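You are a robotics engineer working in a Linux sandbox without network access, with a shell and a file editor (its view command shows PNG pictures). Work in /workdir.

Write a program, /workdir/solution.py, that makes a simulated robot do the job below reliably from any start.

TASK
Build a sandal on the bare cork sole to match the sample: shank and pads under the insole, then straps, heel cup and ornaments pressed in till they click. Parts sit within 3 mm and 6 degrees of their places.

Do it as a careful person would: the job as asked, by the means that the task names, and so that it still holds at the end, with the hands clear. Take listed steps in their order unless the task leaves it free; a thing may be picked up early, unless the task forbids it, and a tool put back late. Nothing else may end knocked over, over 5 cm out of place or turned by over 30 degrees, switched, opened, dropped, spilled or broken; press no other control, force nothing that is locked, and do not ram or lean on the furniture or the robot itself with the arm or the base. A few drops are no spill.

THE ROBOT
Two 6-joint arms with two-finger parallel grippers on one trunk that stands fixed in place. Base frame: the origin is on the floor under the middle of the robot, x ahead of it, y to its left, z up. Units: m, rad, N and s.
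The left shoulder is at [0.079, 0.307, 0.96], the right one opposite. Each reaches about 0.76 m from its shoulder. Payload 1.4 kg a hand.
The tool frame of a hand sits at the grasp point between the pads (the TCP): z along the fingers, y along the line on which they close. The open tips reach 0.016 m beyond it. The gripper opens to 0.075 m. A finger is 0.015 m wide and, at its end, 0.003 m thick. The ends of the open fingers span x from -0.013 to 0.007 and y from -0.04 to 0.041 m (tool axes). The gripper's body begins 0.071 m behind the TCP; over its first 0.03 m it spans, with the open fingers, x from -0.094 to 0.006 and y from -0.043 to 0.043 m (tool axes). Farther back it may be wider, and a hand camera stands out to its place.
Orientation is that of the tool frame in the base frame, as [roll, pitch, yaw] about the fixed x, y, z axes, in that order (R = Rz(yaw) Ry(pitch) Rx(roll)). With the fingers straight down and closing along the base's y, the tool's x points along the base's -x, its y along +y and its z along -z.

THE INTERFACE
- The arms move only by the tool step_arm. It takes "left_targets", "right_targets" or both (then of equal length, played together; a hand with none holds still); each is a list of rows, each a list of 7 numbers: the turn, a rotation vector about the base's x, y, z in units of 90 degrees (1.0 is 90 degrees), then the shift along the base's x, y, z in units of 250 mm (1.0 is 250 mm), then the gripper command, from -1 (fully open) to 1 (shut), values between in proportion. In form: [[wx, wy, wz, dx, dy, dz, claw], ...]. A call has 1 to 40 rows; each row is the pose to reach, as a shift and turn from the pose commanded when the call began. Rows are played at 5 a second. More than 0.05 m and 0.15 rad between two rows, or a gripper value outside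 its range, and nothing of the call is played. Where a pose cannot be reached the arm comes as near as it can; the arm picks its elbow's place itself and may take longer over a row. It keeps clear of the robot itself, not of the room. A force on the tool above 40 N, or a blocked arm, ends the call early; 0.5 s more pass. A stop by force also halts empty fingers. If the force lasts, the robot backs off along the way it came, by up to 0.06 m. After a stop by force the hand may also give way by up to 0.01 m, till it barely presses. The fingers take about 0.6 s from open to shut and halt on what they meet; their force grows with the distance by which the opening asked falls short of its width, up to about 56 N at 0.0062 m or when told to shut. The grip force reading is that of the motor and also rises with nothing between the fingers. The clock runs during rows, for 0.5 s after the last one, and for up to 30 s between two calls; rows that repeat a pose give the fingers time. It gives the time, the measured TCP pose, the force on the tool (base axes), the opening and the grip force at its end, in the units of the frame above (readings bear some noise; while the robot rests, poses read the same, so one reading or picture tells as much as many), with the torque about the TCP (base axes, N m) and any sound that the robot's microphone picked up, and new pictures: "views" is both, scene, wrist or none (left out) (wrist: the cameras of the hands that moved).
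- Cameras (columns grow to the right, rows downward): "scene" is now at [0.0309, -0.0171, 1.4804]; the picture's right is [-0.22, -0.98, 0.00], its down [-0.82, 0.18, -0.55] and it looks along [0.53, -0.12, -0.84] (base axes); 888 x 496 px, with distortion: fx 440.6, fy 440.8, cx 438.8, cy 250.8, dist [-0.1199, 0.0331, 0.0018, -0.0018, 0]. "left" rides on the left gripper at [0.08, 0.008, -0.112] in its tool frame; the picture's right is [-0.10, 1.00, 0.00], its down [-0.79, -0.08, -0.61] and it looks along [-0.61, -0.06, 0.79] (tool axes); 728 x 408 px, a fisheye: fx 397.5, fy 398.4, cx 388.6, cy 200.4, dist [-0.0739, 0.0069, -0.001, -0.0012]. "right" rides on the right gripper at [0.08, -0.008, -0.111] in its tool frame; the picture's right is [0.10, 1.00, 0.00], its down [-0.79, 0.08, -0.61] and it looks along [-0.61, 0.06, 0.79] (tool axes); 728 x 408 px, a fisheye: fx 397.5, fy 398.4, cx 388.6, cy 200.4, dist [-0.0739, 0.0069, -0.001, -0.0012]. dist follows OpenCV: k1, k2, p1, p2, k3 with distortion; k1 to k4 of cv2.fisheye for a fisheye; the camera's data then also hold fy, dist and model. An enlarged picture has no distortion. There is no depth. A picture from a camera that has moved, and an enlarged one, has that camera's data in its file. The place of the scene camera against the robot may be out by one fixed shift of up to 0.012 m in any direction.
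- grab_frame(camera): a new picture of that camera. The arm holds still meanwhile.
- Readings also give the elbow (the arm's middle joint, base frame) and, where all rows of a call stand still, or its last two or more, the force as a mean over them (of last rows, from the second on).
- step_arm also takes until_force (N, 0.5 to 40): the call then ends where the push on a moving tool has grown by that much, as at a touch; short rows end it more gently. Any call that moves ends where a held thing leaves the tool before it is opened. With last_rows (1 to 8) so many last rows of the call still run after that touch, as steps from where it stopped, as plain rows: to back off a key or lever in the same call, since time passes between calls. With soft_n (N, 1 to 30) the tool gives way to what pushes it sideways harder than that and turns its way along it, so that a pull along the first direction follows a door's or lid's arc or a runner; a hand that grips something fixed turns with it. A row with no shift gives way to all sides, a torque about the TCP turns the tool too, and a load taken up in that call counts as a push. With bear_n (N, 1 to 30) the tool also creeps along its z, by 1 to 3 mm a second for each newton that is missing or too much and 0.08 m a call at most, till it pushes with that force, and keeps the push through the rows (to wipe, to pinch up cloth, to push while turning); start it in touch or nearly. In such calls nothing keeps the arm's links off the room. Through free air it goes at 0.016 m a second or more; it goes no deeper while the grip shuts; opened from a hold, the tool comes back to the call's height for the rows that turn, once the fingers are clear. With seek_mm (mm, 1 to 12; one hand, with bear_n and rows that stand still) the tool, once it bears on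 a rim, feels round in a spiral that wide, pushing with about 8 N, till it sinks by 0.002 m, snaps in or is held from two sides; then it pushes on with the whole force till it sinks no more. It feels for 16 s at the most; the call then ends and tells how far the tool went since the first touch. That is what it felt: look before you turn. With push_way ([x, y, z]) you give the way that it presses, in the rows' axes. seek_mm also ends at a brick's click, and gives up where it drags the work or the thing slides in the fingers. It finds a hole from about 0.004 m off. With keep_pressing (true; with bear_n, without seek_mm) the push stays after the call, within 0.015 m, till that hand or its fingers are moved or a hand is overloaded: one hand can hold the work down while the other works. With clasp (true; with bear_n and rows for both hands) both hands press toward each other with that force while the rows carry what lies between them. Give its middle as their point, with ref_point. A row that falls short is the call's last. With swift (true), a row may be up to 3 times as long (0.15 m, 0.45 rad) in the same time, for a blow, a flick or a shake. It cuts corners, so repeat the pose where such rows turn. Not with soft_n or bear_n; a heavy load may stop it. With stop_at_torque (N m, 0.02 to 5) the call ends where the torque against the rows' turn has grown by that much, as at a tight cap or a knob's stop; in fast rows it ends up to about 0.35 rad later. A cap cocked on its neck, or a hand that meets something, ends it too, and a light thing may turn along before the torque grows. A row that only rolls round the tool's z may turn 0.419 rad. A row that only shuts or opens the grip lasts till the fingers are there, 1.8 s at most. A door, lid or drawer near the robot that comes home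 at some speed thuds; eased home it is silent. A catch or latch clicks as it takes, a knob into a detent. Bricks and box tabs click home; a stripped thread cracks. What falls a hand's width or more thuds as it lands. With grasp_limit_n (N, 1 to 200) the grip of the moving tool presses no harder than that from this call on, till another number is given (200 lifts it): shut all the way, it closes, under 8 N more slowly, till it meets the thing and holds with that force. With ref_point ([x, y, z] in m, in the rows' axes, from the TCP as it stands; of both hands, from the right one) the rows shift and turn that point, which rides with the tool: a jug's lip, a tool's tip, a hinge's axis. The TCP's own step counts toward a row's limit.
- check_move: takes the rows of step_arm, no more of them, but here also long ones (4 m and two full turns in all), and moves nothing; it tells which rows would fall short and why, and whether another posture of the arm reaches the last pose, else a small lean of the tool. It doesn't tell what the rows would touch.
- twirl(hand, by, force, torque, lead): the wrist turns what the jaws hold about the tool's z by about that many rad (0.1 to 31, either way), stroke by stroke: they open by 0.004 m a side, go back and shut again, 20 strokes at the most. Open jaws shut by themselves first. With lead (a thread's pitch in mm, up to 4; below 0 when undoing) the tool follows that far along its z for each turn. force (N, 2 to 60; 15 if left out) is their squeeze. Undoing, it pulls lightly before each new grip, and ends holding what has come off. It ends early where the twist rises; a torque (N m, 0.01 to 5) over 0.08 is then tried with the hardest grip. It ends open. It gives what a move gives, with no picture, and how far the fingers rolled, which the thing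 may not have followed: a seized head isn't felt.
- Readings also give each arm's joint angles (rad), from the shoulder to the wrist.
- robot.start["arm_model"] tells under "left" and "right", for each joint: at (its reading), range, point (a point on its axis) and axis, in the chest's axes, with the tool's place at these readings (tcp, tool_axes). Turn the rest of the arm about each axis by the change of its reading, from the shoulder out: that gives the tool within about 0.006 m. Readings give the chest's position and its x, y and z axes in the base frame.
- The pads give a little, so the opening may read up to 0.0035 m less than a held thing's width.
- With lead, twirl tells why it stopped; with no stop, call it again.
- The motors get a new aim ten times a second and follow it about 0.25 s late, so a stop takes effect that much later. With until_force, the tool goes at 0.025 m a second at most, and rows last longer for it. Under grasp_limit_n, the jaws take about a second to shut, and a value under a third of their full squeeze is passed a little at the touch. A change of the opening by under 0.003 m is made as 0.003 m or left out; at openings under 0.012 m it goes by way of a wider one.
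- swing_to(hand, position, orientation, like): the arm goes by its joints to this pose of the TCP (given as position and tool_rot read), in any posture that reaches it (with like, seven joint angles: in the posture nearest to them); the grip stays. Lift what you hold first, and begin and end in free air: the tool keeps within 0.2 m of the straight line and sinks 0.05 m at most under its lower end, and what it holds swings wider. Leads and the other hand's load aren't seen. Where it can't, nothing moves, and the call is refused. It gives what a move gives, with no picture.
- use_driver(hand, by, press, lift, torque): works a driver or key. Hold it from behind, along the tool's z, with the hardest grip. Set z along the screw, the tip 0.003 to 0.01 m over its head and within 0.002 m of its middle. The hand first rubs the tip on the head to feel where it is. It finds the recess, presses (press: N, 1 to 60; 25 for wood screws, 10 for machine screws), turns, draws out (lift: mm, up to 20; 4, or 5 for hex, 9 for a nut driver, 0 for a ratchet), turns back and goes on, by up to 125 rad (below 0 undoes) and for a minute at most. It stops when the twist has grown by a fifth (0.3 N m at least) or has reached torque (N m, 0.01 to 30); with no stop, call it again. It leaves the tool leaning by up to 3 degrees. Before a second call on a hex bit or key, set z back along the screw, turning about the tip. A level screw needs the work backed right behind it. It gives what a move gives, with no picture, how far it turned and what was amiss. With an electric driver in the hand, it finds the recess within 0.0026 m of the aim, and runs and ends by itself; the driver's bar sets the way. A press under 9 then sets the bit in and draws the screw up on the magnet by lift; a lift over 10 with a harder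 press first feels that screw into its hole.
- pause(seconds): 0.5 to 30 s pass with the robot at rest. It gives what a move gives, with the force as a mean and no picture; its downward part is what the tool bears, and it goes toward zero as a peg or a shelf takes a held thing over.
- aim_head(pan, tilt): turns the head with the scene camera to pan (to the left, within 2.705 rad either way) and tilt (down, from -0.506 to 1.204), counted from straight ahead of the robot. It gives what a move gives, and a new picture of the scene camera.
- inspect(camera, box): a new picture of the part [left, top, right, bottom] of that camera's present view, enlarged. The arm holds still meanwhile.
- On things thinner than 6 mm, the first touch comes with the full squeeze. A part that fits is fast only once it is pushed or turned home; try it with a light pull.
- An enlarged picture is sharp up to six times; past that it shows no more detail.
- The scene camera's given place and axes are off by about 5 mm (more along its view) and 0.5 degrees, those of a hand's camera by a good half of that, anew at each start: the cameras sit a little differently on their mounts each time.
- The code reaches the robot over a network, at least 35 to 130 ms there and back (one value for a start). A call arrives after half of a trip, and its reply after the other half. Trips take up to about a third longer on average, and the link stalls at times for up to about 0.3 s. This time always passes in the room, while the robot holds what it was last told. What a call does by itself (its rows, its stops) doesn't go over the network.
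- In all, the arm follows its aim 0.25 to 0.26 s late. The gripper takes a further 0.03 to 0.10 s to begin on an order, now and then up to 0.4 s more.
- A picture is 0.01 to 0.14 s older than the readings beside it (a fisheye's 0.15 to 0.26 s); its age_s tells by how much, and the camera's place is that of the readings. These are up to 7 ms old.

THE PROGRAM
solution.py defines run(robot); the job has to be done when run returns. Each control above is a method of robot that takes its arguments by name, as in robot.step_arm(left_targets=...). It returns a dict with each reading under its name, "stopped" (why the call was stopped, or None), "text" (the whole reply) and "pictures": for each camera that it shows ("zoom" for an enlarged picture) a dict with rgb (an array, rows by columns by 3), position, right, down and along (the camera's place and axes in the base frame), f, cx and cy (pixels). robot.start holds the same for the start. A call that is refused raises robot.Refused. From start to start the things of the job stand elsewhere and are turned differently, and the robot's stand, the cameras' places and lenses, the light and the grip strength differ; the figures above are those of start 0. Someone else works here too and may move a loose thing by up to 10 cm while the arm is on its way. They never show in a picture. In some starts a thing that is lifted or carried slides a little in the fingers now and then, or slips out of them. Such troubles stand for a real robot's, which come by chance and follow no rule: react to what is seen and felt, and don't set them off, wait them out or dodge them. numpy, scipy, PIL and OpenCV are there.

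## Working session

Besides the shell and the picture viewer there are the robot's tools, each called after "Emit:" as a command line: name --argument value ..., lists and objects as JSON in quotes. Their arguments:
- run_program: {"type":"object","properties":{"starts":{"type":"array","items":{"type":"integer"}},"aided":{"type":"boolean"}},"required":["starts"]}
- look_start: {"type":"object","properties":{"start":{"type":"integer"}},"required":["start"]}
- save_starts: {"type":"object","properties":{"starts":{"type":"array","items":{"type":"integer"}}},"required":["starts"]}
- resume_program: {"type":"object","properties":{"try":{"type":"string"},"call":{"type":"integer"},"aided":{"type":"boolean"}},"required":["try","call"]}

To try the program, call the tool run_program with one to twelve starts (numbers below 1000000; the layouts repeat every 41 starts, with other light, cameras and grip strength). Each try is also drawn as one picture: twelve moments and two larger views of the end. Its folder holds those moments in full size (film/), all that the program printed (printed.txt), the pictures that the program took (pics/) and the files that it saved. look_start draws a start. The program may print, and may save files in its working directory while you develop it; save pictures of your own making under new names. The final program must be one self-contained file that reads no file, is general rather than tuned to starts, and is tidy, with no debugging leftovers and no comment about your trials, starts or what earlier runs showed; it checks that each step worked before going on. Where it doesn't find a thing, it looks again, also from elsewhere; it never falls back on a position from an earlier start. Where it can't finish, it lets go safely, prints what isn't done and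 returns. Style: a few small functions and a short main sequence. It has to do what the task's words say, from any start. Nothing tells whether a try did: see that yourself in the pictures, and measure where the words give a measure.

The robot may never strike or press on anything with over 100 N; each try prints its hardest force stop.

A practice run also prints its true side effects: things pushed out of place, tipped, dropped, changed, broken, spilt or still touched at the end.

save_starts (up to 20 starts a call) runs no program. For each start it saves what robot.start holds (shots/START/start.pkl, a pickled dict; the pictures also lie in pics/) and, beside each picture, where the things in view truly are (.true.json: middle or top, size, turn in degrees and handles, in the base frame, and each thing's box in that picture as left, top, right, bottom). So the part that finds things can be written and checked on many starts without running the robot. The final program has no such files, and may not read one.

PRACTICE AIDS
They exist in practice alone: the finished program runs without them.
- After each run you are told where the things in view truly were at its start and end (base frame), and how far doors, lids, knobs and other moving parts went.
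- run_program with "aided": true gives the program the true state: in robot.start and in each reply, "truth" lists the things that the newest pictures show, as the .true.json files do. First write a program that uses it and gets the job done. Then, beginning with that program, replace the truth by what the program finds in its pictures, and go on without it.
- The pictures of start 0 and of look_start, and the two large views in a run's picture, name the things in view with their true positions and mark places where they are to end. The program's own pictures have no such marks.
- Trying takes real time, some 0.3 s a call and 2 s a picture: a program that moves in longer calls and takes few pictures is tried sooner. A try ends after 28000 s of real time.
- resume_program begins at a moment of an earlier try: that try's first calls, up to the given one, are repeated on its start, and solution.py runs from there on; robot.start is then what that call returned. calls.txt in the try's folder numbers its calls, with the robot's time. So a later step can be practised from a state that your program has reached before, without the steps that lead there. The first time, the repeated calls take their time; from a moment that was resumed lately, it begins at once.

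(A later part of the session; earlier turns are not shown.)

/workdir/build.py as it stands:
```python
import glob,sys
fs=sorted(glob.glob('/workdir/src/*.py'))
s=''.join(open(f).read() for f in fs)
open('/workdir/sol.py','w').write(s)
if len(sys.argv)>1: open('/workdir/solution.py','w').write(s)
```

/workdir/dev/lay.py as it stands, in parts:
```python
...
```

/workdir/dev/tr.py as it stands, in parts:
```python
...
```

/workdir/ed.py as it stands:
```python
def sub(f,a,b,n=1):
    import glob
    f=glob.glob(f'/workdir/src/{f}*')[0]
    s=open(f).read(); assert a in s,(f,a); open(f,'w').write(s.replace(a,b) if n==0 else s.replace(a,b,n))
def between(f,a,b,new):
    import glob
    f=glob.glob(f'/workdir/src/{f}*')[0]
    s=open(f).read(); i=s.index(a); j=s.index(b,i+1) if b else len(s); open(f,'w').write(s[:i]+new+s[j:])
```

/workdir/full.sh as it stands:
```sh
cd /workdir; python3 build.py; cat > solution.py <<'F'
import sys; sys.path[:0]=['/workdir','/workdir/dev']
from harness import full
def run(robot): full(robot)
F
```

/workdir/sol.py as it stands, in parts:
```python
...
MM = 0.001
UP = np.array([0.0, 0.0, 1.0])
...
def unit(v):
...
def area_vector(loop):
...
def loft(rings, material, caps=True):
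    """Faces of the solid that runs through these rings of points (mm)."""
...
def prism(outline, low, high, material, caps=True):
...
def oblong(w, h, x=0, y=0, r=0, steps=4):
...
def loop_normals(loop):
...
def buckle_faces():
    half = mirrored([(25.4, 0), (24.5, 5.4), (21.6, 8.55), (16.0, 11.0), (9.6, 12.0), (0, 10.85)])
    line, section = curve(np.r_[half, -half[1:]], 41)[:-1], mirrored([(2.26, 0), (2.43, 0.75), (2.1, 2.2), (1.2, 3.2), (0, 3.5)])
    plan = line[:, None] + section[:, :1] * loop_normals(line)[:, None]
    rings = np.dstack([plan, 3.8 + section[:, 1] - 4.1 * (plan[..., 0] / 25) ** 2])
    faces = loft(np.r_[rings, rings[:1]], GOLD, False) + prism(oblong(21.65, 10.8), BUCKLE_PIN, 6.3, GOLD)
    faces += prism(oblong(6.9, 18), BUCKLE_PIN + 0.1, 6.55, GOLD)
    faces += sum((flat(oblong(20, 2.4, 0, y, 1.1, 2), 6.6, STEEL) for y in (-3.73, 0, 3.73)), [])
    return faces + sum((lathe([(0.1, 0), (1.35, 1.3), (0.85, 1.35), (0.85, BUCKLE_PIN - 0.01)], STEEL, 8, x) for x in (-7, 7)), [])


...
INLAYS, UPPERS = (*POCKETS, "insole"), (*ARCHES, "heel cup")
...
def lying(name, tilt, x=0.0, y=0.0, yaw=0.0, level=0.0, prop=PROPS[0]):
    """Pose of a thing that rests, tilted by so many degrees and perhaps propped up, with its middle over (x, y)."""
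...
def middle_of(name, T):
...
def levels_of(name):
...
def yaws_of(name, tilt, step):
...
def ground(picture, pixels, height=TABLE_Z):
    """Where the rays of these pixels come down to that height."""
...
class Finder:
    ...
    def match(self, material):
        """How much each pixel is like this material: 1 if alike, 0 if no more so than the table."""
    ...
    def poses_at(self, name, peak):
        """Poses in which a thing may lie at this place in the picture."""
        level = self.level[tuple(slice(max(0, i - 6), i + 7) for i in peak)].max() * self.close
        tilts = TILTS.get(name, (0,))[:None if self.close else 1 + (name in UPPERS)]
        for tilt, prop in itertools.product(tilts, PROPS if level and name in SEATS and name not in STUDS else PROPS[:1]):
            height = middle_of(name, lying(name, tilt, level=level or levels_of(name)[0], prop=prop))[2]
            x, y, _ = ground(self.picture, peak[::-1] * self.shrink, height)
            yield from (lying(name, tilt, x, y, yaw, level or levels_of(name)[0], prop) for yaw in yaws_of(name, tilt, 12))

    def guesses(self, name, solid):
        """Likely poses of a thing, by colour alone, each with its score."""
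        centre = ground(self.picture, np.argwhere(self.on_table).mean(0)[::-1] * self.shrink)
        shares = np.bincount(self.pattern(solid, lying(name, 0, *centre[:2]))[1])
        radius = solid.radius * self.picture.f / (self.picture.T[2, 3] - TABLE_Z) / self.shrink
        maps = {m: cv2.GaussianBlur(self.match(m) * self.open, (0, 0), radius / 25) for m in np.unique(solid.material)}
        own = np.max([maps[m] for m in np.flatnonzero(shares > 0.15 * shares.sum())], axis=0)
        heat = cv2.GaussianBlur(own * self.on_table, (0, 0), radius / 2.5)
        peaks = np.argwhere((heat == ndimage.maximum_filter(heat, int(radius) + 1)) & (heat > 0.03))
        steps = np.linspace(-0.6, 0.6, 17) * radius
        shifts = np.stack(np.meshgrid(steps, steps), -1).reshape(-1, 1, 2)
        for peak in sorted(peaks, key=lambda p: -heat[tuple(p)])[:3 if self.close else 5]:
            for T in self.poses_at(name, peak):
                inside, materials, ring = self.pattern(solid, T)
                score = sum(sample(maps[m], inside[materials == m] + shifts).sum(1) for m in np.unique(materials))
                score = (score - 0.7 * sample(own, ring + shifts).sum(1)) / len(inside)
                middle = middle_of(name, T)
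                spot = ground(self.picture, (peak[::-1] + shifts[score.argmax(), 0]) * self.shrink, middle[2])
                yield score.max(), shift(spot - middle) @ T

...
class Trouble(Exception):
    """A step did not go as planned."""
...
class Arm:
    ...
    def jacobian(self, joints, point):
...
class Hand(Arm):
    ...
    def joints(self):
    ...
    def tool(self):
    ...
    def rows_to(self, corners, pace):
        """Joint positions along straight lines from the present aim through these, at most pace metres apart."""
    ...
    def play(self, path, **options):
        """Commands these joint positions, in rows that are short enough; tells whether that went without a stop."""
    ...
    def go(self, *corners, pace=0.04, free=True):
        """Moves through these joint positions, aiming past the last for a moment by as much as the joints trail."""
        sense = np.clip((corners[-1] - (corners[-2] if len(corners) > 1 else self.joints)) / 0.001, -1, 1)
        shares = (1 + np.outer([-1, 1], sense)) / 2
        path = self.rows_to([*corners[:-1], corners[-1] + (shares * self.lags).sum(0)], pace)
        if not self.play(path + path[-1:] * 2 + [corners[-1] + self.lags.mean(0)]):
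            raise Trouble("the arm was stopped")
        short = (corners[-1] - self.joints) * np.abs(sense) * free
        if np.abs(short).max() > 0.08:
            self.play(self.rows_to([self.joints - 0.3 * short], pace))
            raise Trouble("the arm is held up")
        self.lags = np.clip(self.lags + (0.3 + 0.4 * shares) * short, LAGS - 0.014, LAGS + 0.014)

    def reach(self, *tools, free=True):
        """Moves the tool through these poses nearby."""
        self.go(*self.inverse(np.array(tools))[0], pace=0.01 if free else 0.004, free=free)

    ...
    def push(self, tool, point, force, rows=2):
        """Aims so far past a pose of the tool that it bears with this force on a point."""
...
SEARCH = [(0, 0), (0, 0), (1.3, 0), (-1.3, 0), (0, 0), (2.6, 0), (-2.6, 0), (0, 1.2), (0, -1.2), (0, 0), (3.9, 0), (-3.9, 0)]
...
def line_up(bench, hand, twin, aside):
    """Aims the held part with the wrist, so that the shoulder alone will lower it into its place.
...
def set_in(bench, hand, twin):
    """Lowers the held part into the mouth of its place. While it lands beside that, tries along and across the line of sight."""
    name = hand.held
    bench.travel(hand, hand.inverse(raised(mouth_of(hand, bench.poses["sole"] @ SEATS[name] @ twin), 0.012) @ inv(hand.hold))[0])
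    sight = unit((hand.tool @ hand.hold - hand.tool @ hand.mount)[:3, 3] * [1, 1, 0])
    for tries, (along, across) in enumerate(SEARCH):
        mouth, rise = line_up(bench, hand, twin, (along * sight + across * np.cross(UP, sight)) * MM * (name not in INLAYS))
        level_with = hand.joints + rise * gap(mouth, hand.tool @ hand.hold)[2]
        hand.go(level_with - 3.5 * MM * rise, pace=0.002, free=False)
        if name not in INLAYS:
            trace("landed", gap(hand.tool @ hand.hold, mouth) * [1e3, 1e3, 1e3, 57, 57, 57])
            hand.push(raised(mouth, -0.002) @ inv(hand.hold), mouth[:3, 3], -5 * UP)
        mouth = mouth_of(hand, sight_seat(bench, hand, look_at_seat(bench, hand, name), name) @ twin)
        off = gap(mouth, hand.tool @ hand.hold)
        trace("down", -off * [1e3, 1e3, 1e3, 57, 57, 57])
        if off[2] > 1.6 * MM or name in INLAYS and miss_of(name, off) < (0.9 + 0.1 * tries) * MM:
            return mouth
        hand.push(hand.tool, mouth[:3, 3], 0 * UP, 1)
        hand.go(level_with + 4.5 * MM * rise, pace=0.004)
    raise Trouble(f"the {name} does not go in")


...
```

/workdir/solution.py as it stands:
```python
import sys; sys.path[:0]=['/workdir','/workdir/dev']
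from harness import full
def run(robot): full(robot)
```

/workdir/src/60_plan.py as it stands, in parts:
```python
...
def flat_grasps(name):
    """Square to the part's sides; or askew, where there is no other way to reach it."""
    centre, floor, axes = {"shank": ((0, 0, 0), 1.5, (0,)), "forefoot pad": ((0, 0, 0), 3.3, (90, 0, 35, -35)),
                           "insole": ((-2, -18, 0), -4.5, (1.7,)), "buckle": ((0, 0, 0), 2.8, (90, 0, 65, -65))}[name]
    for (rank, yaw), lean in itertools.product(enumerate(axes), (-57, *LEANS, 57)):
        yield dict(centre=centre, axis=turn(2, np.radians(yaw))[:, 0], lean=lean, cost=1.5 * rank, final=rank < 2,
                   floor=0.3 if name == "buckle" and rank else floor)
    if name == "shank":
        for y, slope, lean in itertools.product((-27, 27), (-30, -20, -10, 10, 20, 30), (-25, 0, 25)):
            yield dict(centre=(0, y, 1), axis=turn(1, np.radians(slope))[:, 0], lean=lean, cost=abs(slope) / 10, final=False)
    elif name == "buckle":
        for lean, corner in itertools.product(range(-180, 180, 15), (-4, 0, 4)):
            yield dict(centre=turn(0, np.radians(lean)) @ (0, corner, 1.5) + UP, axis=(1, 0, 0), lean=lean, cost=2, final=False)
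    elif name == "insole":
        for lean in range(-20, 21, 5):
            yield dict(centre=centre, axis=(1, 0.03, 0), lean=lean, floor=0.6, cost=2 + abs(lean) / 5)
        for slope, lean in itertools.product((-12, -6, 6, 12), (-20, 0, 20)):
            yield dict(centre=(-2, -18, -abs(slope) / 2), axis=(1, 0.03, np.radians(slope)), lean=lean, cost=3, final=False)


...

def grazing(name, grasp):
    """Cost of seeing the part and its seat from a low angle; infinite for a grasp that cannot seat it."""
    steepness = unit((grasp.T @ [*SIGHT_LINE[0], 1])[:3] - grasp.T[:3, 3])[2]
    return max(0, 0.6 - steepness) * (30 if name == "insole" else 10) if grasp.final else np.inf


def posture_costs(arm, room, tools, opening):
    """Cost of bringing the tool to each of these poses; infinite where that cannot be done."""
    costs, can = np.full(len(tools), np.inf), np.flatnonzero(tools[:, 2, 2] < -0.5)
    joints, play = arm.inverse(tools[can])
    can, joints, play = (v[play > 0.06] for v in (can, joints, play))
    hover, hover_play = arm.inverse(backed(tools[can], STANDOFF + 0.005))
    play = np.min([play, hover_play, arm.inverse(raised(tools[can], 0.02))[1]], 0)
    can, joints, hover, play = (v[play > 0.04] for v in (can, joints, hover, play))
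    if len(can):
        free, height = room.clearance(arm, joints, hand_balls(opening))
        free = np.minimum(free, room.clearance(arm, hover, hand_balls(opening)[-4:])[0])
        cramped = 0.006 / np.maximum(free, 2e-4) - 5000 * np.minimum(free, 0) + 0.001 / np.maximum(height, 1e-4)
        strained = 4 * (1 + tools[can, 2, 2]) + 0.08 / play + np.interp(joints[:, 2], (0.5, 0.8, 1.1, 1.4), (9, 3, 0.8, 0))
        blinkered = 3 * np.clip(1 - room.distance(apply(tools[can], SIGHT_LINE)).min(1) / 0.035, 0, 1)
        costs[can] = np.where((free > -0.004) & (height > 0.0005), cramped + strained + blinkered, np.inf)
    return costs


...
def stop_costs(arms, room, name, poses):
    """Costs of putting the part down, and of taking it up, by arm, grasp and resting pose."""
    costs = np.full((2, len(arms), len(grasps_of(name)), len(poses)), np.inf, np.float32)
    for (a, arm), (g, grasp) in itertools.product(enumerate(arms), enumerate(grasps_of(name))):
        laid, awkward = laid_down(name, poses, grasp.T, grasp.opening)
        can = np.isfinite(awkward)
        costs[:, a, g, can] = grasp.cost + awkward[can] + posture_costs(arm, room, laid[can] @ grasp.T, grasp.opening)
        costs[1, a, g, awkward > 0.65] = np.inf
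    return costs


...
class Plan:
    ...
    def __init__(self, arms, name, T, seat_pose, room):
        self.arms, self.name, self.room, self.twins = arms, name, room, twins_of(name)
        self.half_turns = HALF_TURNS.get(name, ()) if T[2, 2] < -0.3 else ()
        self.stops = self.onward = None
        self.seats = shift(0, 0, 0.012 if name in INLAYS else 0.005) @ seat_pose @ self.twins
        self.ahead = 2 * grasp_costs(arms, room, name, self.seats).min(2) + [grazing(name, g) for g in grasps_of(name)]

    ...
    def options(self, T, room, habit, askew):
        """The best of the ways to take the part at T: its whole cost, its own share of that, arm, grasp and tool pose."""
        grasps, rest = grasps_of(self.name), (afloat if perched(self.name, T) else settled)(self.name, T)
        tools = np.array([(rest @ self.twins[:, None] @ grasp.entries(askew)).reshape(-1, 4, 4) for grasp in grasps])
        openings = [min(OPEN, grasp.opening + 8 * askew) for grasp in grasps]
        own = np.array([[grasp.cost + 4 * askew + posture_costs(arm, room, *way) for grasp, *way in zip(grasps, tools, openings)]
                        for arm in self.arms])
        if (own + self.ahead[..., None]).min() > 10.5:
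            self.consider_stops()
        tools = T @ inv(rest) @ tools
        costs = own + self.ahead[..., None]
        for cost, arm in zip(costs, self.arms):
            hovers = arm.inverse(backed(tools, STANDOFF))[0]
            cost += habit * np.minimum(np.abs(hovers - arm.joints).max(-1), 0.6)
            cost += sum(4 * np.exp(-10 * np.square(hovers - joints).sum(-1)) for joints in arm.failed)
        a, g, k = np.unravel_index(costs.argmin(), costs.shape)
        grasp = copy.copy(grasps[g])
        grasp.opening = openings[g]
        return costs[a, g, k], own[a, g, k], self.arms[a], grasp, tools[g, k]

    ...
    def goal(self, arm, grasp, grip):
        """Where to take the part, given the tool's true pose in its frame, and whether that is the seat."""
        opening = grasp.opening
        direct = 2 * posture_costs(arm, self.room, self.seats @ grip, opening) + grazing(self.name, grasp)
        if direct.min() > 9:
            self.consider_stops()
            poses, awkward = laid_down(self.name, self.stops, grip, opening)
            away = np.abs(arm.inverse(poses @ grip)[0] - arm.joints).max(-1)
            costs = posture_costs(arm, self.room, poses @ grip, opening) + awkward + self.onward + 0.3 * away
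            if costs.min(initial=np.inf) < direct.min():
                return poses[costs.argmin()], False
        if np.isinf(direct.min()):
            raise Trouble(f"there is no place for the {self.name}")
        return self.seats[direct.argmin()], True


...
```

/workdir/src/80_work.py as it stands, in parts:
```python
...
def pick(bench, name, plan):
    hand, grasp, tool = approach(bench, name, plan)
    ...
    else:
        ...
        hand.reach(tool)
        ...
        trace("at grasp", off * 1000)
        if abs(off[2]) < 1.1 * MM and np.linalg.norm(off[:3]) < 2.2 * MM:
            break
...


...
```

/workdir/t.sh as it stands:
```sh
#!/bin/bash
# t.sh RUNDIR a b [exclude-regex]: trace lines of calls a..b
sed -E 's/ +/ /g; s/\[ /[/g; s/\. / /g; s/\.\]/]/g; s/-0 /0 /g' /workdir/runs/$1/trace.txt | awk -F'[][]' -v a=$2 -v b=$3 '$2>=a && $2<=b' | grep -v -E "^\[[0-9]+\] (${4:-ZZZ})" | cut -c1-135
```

View /workdir/v/m.png

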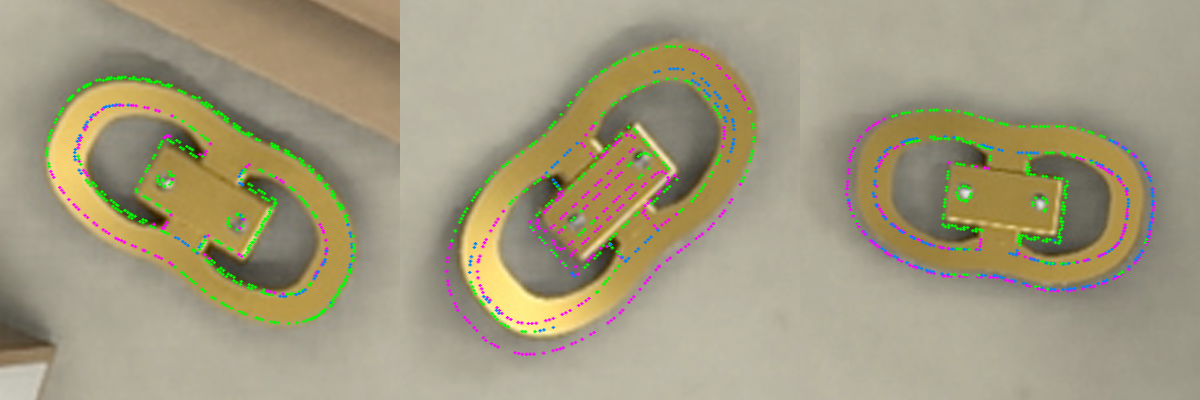

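```bash
cd /workdir && (cd dev && python3 tp.py $(seq 0 2 29) > /tmp/plan_old_a.txt 2>&1 &) ; (cd dev && python3 tp.py $(seq 1 2 29) > /tmp/plan_old_b.txt 2>&1 &) ; sleep 5; python3 - <<'E'
from ed import *
# buckle underside
between('20','''    plan = line[:, None] + section[:, :1]''','''    faces += prism(oblong(6.9, 18)''','''
    def swept(profile):
        plan = line[:, None] + profile[:, :1] * loop_normals(line)[:, None]
        rings = np.dstack([plan, 3.8 + profile[:, 1] - 4.1 * (plan[..., 0] / 25) ** 2])
        return loft(np.r_[rings, rings[:1]], GOLD, False)

    underside = [face for face in swept(np.array([(2.26, -0.05), (-4.3, -0.05)])) if area_vector(face[1][0])[2] < 0]
    faces = swept(section) + underside + prism(oblong(21.65, 10.8), BUCKLE_PIN, 6.3, GOLD)
''')
# levels
between('40','''        for tilt, prop in itertools.product(tilts, PROPS if level''','''    def guesses''','''        floors = [level] if level else levels_of(name)[:1 + self.close]
        props = PROPS if level and name in SEATS and name not in STUDS else PROPS[:1]
        for tilt, floor, prop in itertools.product(tilts, floors, props):
            x, y, _ = ground(self.picture, peak[::-1] * self.shrink, middle_of(name, lying(name, tilt, level=floor, prop=prop))[2])
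            yield from (lying(name, tilt, x, y, yaw, floor, prop) for yaw in yaws_of(name, tilt, 12))

''')
# insole on the table, buckle depth
sub('60','''        for lean in range(-20, 21, 5):
            yield dict(centre=centre, axis=(1, 0.03, 0), lean=lean, floor=0.6, cost=2 + abs(lean) / 5)''','''        for lean in (-40, -30, *range(-20, 21, 5), 30, 40):
            yield dict(centre=centre, axis=(1, 0.03, 0), lean=lean, floor=0.6, cost=2 + abs(lean) / 5)''')
sub('60','"buckle": ((0, 0, 0), 2.8,','"buckle": ((0, 0, 0), 2.4,')
sub('85','if off[2] > 1.6 * MM or','if off[2] > min(1.6, 0.35 * DEPTHS[name]) * MM or')
sub('80','if abs(off[2]) < 1.1 * MM and','if -0.6 * MM < off[2] < 1.1 * MM and')
# grazing
between('60','''def grazing(name, grasp):''','''def posture_costs''','''def grazing(tools, least):
    """By how much the camera's view of the fingers is less steep than this."""
    return np.maximum(least - tools[..., 2, :3] @ unit(SIGHT_LINE[0]), 0)


def seating_cost(name, grasp):
    """Cost of seeing the part and its seat from a low angle; infinite for a grasp that cannot seat it."""
    return grazing(grasp.T, 0.6) * (30 if name == "insole" else 10) if grasp.final else np.inf


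''')
sub('60','[grazing(name, g) for','[seating_cost(name, g) for')
sub('60','grazing(self.name, grasp)','seating_cost(self.name, grasp)')
sub('60','''        costs[1, a, g, awkward > 0.65] = np.inf
''','''        costs[1, a, g] += np.where(awkward > 0.65, np.inf, 12 * grazing(laid @ grasp.T, 0.4))
''')
sub('60','''                        for arm in self.arms])
        if (own''','''                        for arm in self.arms]) + 12 * grazing(tools, 0.4)
        if (own''')
# held up
between('50','''        if np.abs(short).max() > 0.08:''','''    def reach''','''        if np.linalg.norm(self.jacobian(self.joints, self.tool[:3, 3]) @ short * np.repeat([1, 0.25], 3)) > 0.025:
            self.play(self.rows_to([self.joints - 0.3 * short], pace))
            raise Trouble("the arm is held up")
        learnt = (0.3 + 0.4 * shares) * np.clip(short, -0.012, 0.012) * (self.joints[2] > 0.7)
        self.lags = np.clip(self.lags + learnt, LAGS - 0.014, LAGS + 0.014)

''')
E
sleep 100; cat /tmp/plan_old_a.txt | cut -c1-330 | head -5
```

```text
0 24 s shan l30>30,r40>40 | heel l45>45 | fore l40>40,r20>20 | inso r40>40 | toe  r15>15,r53>39,r20>20 | wide l53>39,r30>30 | inst r15>15,l47>44,r30>30 | heel r45>45,r30>30 | smal r20>20 | buck r50>50 | larg r35>35
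2 15 s shan l30>30 | heel l20>20 | fore l30>30 | inso l20>20 | toe  r53>39,r10>10 | wide r53>39,r20>20 | inst r30>54,r30>30 | heel r45>45,l10>10 | smal r15>15 | buck r20>20 | larg r25>25
4 20 s shan l10>10 | heel l30>30 | fore l20>20 | inso l10>10 | toe  r1>1,l53>39,l20>20 | wide r51>43,l20>20 | inst r45>45,r47>43,l10>10 | heel r45>45,l10>10 | smal l20>20 | buck r20>20,l20>20 | larg r20>12,l17>15
6 16 s shan l0>0 | heel l5>5 | fore l10>10 | inso l0>0 | toe  r53>39,l10>10 | wide l53>38,l10>10 | inst r2>2,l51>40,l10>10 | heel l15>15,l45>45,l0>0 | smal l45>45 | buck l20>20 | larg l25>25
8 16 s shan l20>20 | heel r10>10 | fore l20>20,r0>0 | inso l20>20 | toe  r0>0,r53>39,r0>0 | wide r10>10 | inst r45>47,r0>0 | heel r30>57,l10>10 | smal r5>5 | buck r20>20 | larg r5>5
```

```bash
cd /workdir && F='aim|landed|sample|sign|stand|END|CHECK|at grasp'; ./t.sh 059_start15 350 364 "$F" | head -20; echo; ./t.sh 059_start15 452 470 "$F" | head -24; echo;  ./t.sh 059_start17 70 92 "$F" | head -24; python3 dev/tr.py 059_start17 shank 76 86 | cut -c1-140
```

```text
[354] instep strap l q 0.62 n 317 [25 -13.9 -1.5 -0.7 0.3 -3.4]
[354] buckle l q 0.55 n 289 [22.2 -9.6 5.5 -0.2 0.1 -0.4]
[354] heel cup l q 0.74 n 383 [4.1 3.1 5.9 -0.7 -0.3 1.5]
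[356] instep strap l q 0.35 n 335 [4.7 1.8 3.2 1.1 -0.2 3.9]
[356] TROUBLE the instep strap is not where it was
[360] buckle r q 0.80 n 229 [2.5 3.6 -0.6 0.2 0 -1.1]
[360] heel cup r q 0.84 n 196 [-7.1 2.6 -1.2 0.1 -0.3 0 ]
[360] large stud r q 0.00 n 0 [0 0 0 0 0 0]
[360] scan [46.8 -18.7 74 ] {'instep strap': array([410., -153., 748])}
[363] instep strap r q 0.92 n 334 [1.9 -3.6 -1.6 -0.4 0.4 -0.2]
[363] buckle r q 0.52 n 330 [-1 -1.3 -0.3 -0.1 0.3 2.5]
[363] heel cup r q 0.82 n 418 [2.6 -3.4 -1.5 -0.2 1.4 -2.6]
[363] large stud r q 0.93 n 336 [6.5 -1.7 0.1 0 0 0 ]

[452] pressed 19 [-1 -0.6 -1.1 -0.4 0.4 0 ] [-0.1, 0.4, 16.8] 0 TRUE [-1.3 0.8 0.9] yaw 0.0 tilt 0
[453] pressed 24 [-1.5 -1.8 -2 -0.4 0.4 -0.2] [0.2, -1.0, 21.2] 0 TRUE [-1.3 0.8 0.9] yaw 0.0 tilt 0
[454] pressed 28 [-2 -0.5 -3.9 -0.4 0.4 0 ] [1.2, -0.7, 23.0] 1 TRUE [-1.3 0.8 -0.1] yaw 0.0 tilt 0
[458] BUILT heel cup TRUE [-1.3 0.8 -0.1] yaw 0.0 tilt 0
[462] evenness 0.9487179487179487 0.9483325504931893 18.853369951248176
[462] small stud r q 0.95 n 366 [6.7 -6.4 -1.7 -40.8 -32.5 58.4]
[462] TROUBLE there is no clear way
[465] scan [23.2 -28.5 74 ] {'small stud': array([226., -283., 746])}
[467] evenness 0.9613389910419613 0.9688901345291481 30.19237041473386
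[467] small stud r q 0.96 n 411 [-6 -1.5 -3.9 -37.2 26.5 68.6]
[470] evenness 0.9681818181818181 0.9456662354463132 22.430922985076897
[470] small stud r q 0.97 n 369 [1.7 -0.3 -1.8 0.2 0.4 0.7]

[71] sole l q 0.81 n 325 [2.8 -0.7 2.2 -0.7 0.2 -0.1]
[71] toe strap l q 0.91 n 213 [7.8 -1.8 0.1 -0.1 0.2 1.1]
[71] small stud l q 0.94 n 374 [8.7 -2.3 -0.5 0 0 -0.2]
[71] large stud l q 1.00 n 410 [6.1 -0.6 1.2 -0.1 0 0.1]
[71] scan [47.9 2.5 74 ] {}
[75] wide strap r q 0.75 n 333 [-4.1 2.6 -1.1 0.1 0.6 -0.3]
[75] instep strap r q 0.81 n 437 [-3.9 2.8 1.1 0.6 0.8 0.6]
[75] scan [27.9 -34.3 74 ] {}
[78] sole l q 1.00 n 54 [-2.8 -1.2 0.8 -0.3 -0.2 0.1]
[78] toe strap l q 0.93 n 464 [-0.6 1.5 3.2 -0.4 0.3 -0.7]
[78] small stud l q 0.96 n 378 [0.4 0.3 -0.8 0 0 0.1]
[78] large stud l q 0.00 n 0 [0 0 0 0 0 0]
[78] scan [27.9 2.5 74 ] {}
[81] sole l q 0.88 n 354 [-1.7 0.6 1.3 -0.4 0.2 0.1]
[81] scan [47.9 20.9 74 ] {}
[83] sole l q 0.96 n 220 [-1.5 -0.5 -0.1 -0.3 0.4 0 ]
[83] scan [27.9 20.9 74 ] {'heel pad': array([192., 297., 743])}
[86] shank l q 0.44 n 500 [-13.8 8.1 0.3 0 0 0.2]
[86] TROUBLE the shank is not where it was
[89] insole l q 0.99 n 442 [-1.9 2.7 1.2 0.5 -0.7 0.1]
[89] heel pad l q 0.00 n 19 [-0.3 -0.2 0 0 0 0 ]
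[89] scan [22.9 45.3 74 ] {}
76 r ([0.369, 0.43, 0.755], -160.0, 0) | [0.1202, -0.4088, 1.0279] [3.131, 0.218, 2.004] 0.0752 0.1 [-0.8, 0.0, -0.3]  
77 l ([0.369, 0.43, 0.755], -160.0, 0) | [0.2556, 0.0302, 0.8891] [2.901, -0.424, -2.154] 0.0748 0.0 [1.3, 0.2, -0.7]  
79 l ([0.369, 0.43, 0.755], -160.0, 0) | [0.4196, 0.1734, 0.9055] [2.964, -0.279, 1.794] 0.0748 0.0 [-1.8, 0.1, -0.2]  
80 l ([0.369, 0.43, 0.755], -160.0, 0) | [0.4656, 0.1845, 0.9286] [3.023, -0.457, 1.351] 0.0748 0.0 [2.0, -0.7, 0.8]  
82 l ([0.369, 0.43, 0.755], -160.0, 0) | [0.2827, 0.2118, 0.9004] [-3.053, -0.651, 1.538] 0.0748 0.0 [-1.9, 1.1, -0.7]  
84 l ([0.369, 0.43, 0.755], -160.0, 0) | [0.241, 0.4251, 0.865] [2.707, -0.195, -2.246] 0.06 0.1 [1.4, 0.4, -0.2]  
85 l ([0.369, 0.43, 0.755], -160.0, 0) | [0.2115, 0.4704, 0.8561] [2.721, -0.047, -1.666] 0.06 0.1 [0.5, 0.4, 0.0]  
```

```bash
cd /workdir && grep -E "BUILT|TROUBLE" runs/059_start19/trace.txt | cut -c1-70; a=$(grep "BUILT wide" runs/059_start19/trace.txt | tr -d '[' | cut -d']' -f1); b=$(grep "BUILT instep" runs/059_start19/trace.txt | tr -d '[' | cut -d']' -f1); ./t.sh 059_start19 $a $b 'hold|at grasp|landed|sample|sign|stand|buckle|toe|wide|small|large|heel cup|sole|aim' | head -40
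```

```text
[79] TROUBLE it slipped out of the fingers
[111] BUILT shank TRUE [-0.4  1.2 -0.1] yaw 0.0 tilt 0
[139] BUILT heel pad TRUE [ 0.6  0.5 -0.6] yaw 55.0 tilt 0
[212] BUILT forefoot pad TRUE [-0.4  0.9 -0.6] yaw 1.0 tilt 0
[243] BUILT insole TRUE [ 0.  -0.  -0.1] yaw 1.0 tilt 0
[322] BUILT toe strap TRUE [-0.4 -0.2 -0.2] yaw 0.0 tilt 0
[372] BUILT wide strap TRUE [-0.4 -0.1 -0.1] yaw 0.0 tilt 0
[489] BUILT instep strap TRUE [ 0.   0.1 -0.2] yaw 0.0 tilt 0
[537] BUILT heel cup TRUE [ 0.8  0.2 -0.1] yaw 0.0 tilt 0
[581] BUILT small stud TRUE [-0.4 -0.2  0.4] yaw -12.0 tilt 0
[632] BUILT buckle TRUE [-0.4 -0.1  1.1] yaw 0.0 tilt 0
[666] BUILT large stud TRUE [0.  0.1 0.4] yaw -64.0 tilt 0
[372] BUILT wide strap TRUE [-0.4 -0.1 -0.1] yaw 0.0 tilt 0
[372] CHECKPOINT wide strap t 698.9 wall 762
[376] instep strap r q 0.95 n 324 [-2.6 -1.4 -1.3 -0.7 0.7 0.8]
[378] instep strap r q 0.90 n 345 [-1 -1.3 0.6 -0.2 0.1 -0.4]
[382] gripped instep strap 2.7 3.687555200859886 27.7
[388] put down [-1.4 1.8 0.9 9.7 12.1 -5 ]
[395] instep strap l q 0.97 n 308 [9.1 -1 1.6 -0.6 -0.7 -0.4]
[397] instep strap l q 0.96 n 306 [-0.9 -1.9 3 0 -0.2 0 ]
[400] gripped instep strap 25.4 25.900001999970105 27.6
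[413] down [2.5 -1.6 4.1 -0.5 -0.7 -0.1] TRUE [2 -0.9 2.3] yaw 0.0 tilt 2
[423] down [2.2 -1.3 3.5 -0.4 -0.1 0 ] TRUE [2 -0.9 2.3] yaw 0.0 tilt 2
[431] down [6.3 -1.7 2.9 -0.6 -0.9 0.1] TRUE [4 -0.9 1.3] yaw 0.0 tilt 1
[445] down [1.2 -1.5 3.8 -0.7 -0.5 0.2] TRUE [1 -0.9 2.3] yaw 0.0 tilt 2
[453] down [1 -0.3 3.6 -0.2 -0.2 0.2] TRUE [1 0.1 2.3] yaw 0.0 tilt 2
[469] down [6.6 -1.3 2.7 -0.1 -0.3 0 ] TRUE [6 -0.9 1.3] yaw 0.0 tilt 0
[481] down [-0.5 -0.2 -8 0.2 -0.2 0 ] TRUE [0 0.1 -7.7] yaw 1.0 tilt 1
[483] pressed 12 [-0.4 -0.2 -0.4 0.2 -0.2 0 ] [-0.5, 0.3, 10.8] 0 TRUE [1 0.1 0.8] yaw 0.0 tilt 1
[484] pressed 19 [-0.8 -0.2 -2 0.3 -0.1 0 ] [-1.0, 0.9, 16.2] 0 TRUE [1 0.1 0.8] yaw 0.0 tilt 1
[485] pressed 24 [-1.8 0.1 -3.4 0.3 0 -0.1] [-1.3, -0.4, 21.0] 1 TRUE [0 0.1 -0.2] yaw 0.0 tilt 0
[489] BUILT instep strap TRUE [0 0.1 -0.2] yaw 0.0 tilt 0
[489] CHECKPOINT instep strap t 909.2 wall 1108
```

```bash
cd /workdir && ./t.sh 059_start19 400 455 'hold|at grasp|sample|sign|stand|buckle|toe|wide|small|large|heel cup|sole' | head -40; python3 dev/tr.py 059_start19 instep 406 414 | cut -c1-150;  python3 mont.py v/m.png 3 0.5 runs/059_start19/f041[03]_sole.jpg runs/059_start19/f0423_sole.jpg runs/059_start17/f0086_shank.jpg runs/059_start15/f035[46]_instep_strap.jpg
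```

```text
[400] gripped instep strap 25.4 25.900001999970105 27.6
[404] aim [-2.4 5.4 -11.4 -0.3 -0.8 -0.6] miss 3.8 tilt 2.5 TRUE [3 -4.9 10.3] yaw 1.0 tilt 1
[406] aim [-1.8 -0.5 -4.1 0.1 0.4 -0.3] miss 1.6 tilt 0.2 TRUE [2 1.1 2.3] yaw 0.0 tilt 2
[408] aim [-3.5 0.5 -4.6 0.3 1.2 -0.1] miss 1.7 tilt 0.3 TRUE [3 0.1 2.3] yaw 0.0 tilt 3
[410] aim [-2.4 1.5 -4.7 0.6 0.9 0.2] miss 0.6 tilt 0.3 TRUE [2 -0.9 3.3] yaw 0.0 tilt 3
[411] landed [2.2 -0.9 3.7 -0.5 -0.6 -0.1]
[413] down [2.5 -1.6 4.1 -0.5 -0.7 -0.1] TRUE [2 -0.9 2.3] yaw 0.0 tilt 2
[416] aim [-1 1 -4.2 0.5 0.3 0.2] miss 0.9 tilt 0.2 TRUE [1 0.1 2.3] yaw 0.0 tilt 2
[418] aim [-0.8 1.1 -4.3 0.4 0.2 -0.3] miss 1.1 tilt 0.2 TRUE [1 -0.9 2.3] yaw 0.0 tilt 2
[420] aim [-1.7 1.2 -4.1 0.5 0.2 0.2] miss 0.3 tilt 0.4 TRUE [2 -0.9 2.3] yaw 0.0 tilt 2
[421] landed [1.1 -1.3 3.6 -0.4 0.1 -0.3]
[423] down [2.2 -1.3 3.5 -0.4 -0.1 0 ] TRUE [2 -0.9 2.3] yaw 0.0 tilt 2
[426] aim [-0.4 1.9 -4.7 0.6 0 0.2] miss 1.9 tilt 0.3 TRUE [2 -0.9 3.3] yaw 0.0 tilt 2
[428] aim [-2.1 0.9 -4.6 0.3 0.4 -0.3] miss 0.4 tilt 0.3 TRUE [3 -0.9 2.3] yaw 0.0 tilt 2
[429] landed [2.1 -1.1 4.2 -0.3 -0.4 0.3]
[431] down [6.3 -1.7 2.9 -0.6 -0.9 0.1] TRUE [4 -0.9 1.3] yaw 0.0 tilt 1
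[434] aim [-1.7 0.2 -3.3 0 -2 -0.6] miss 0.9 tilt 2.5 TRUE [2 0.1 1.3] yaw 1.0 tilt 0
[436] aim [-0.9 -0.1 -4.3 0.6 0.4 -0.1] miss 1.5 tilt 0.5 TRUE [-1 1.1 2.3] yaw 0.0 tilt 2
[438] aim [-1.6 -0.1 -4.3 0.6 0.6 0.4] miss 1.4 tilt 0.5 TRUE [0 1.1 2.3] yaw 0.0 tilt 2
[440] aim [-1.4 -0.2 -4.4 0.6 0.6 0.2] miss 1.4 tilt 0.5 TRUE [0 1.1 2.3] yaw 0.0 tilt 2
[442] aim [-2.5 1.5 -4.3 0.8 1.4 -0.3] miss 1.0 tilt 0.8 TRUE [1 -0.9 2.3] yaw 0.0 tilt 3
[443] landed [2.4 -0.7 3.6 -0.7 -1 0.4]
[445] down [1.2 -1.5 3.8 -0.7 -0.5 0.2] TRUE [1 -0.9 2.3] yaw 0.0 tilt 2
[448] aim [-1.7 2.6 -4 1 0.8 -0.1] miss 1.6 tilt 0.5 TRUE [1 -0.9 3.3] yaw 0.0 tilt 3
[450] aim [-1.6 0.6 -4.4 0.6 1.4 -0.2] miss 0.6 tilt 0.9 TRUE [1 0.1 3.3] yaw 0.0 tilt 3
[451] landed [1.1 -0.8 3.5 -0.4 -1 0.2]
[453] down [1 -0.3 3.6 -0.2 -0.2 0.2] TRUE [1 0.1 2.3] yaw 0.0 tilt 2
407 l ([0.399, 0.083, 0.814], -180.0, 3) | [0.3968, 0.0736, 0.8626] [-3.105, 0.113, 3.122] 0.0254 27.2 [1.1, -0.1, -0.6]  
409 l ([0.398, 0.082, 0.815], 180.0, 3) | [0.3963, 0.0731, 0.8627] [-3.101, 0.11, 3.119] 0.0254 27.0 [1.1, -0.5, 0.2]  
411 l ([0.398, 0.082, 0.814], 180.0, 2) | [0.3965, 0.0735, 0.8616] [-3.103, 0.105, 3.119] 0.0254 26.7 [-1.4, 1.7, 0.0]  
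412 l ([0.398, 0.082, 0.814], -180.0, 2) | [0.3967, 0.0732, 0.8607] [-3.105, 0.105, 3.12] 0.0254 26.9 [-0.5, 0.2, 5.0]  
414 l ([0.398, 0.082, 0.814], -180.0, 2) | [0.3971, 0.0736, 0.862] [-3.103, 0.107, 3.121] 0.0254 27.4 [-0.6, 0.6, -1.0]  
```

View /workdir/v/m.png

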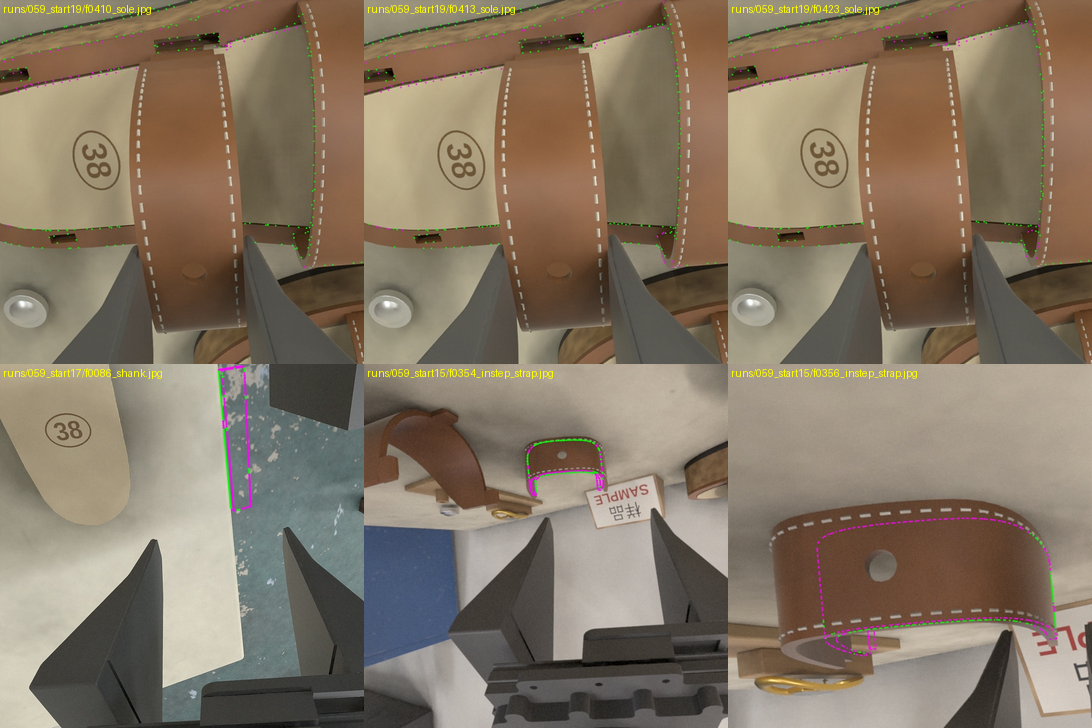

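```bash
cd /workdir && python3 - <<'E'
from ed import *
sub('85','''    sight = unit((hand.tool @ hand.hold - hand.tool @ hand.mount)[:3, 3] * [1, 1, 0])
    for tries, (along, across) in enumerate(SEARCH):
        mouth, rise = line_up(bench, hand, twin, (along * sight + across * np.cross(UP, sight)) * MM * (name not in INLAYS))
''','''    sight, higher = unit((hand.tool @ hand.hold - hand.tool @ hand.mount)[:3, 3] * [1, 1, 0]), 0
    for tries, (along, across) in enumerate(SEARCH):
        aside = (along * sight + across * np.cross(UP, sight)) * MM * (name not in INLAYS)
        mouth, rise = line_up(bench, hand, twin, aside + higher * UP)
''')
sub('85','''        hand.push(hand.tool, mouth[:3, 3], 0 * UP, 1)
        hand.go(level_with + 4.5 * MM * rise, pace=0.004)
''','''        higher = np.clip(-off[2] - 0.5 * MM, 0, 4 * MM)
        hand.push(hand.tool, mouth[:3, 3], 0 * UP, 1)
        hand.go(level_with + (4.5 * MM + higher) * rise, pace=0.004)
''')
E
while pgrep -f tp.py >/dev/null; do sleep 5; done; python3 build.py; cd dev; python3 tp.py $(seq 0 2 29) > /tmp/plan_new_a.txt 2>&1 & python3 tp.py $(seq 1 2 29) > /tmp/plan_new_b.txt 2>&1; wait; python3 - <<'E'
import re
def rd(t):
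    D={}
    for f in 'ab':
        for l in open(f'/tmp/plan_{t}_{f}.txt'):
            m=re.match(r'(\d+) (\d+) s (.*)',l); D[int(m[1])]=m[3].split(' | ')
    return D
O,N=rd('old'),rd('new')
print('picks',sum(x.count('>') for v in O.values() for x in v),sum(x.count('>') for v in N.values() for x in v))
for s in sorted(O):
    d=[f'{a} => {b[5:]}' for a,b in zip(O[s],N[s]) if a.count('>')!=b.count('>') or 'FAIL' in b or 'LOOP' in b]
    if d: print(s,' | '.join(d))
E
```

```text
picks 513 518
6 smal l45>45 => r30>13,l18>25
7 buck r40>40 => r20>20,l20>20 | larg l40>40 => r20>12,l17>15
11 shan l40>40 => l20>20,r20>20
22 fore l40>40 => l20>20,r10>10
```

```bash
cd /workdir && ./full.sh && cp -r src bak/src_060
```

```text
(no output)
```

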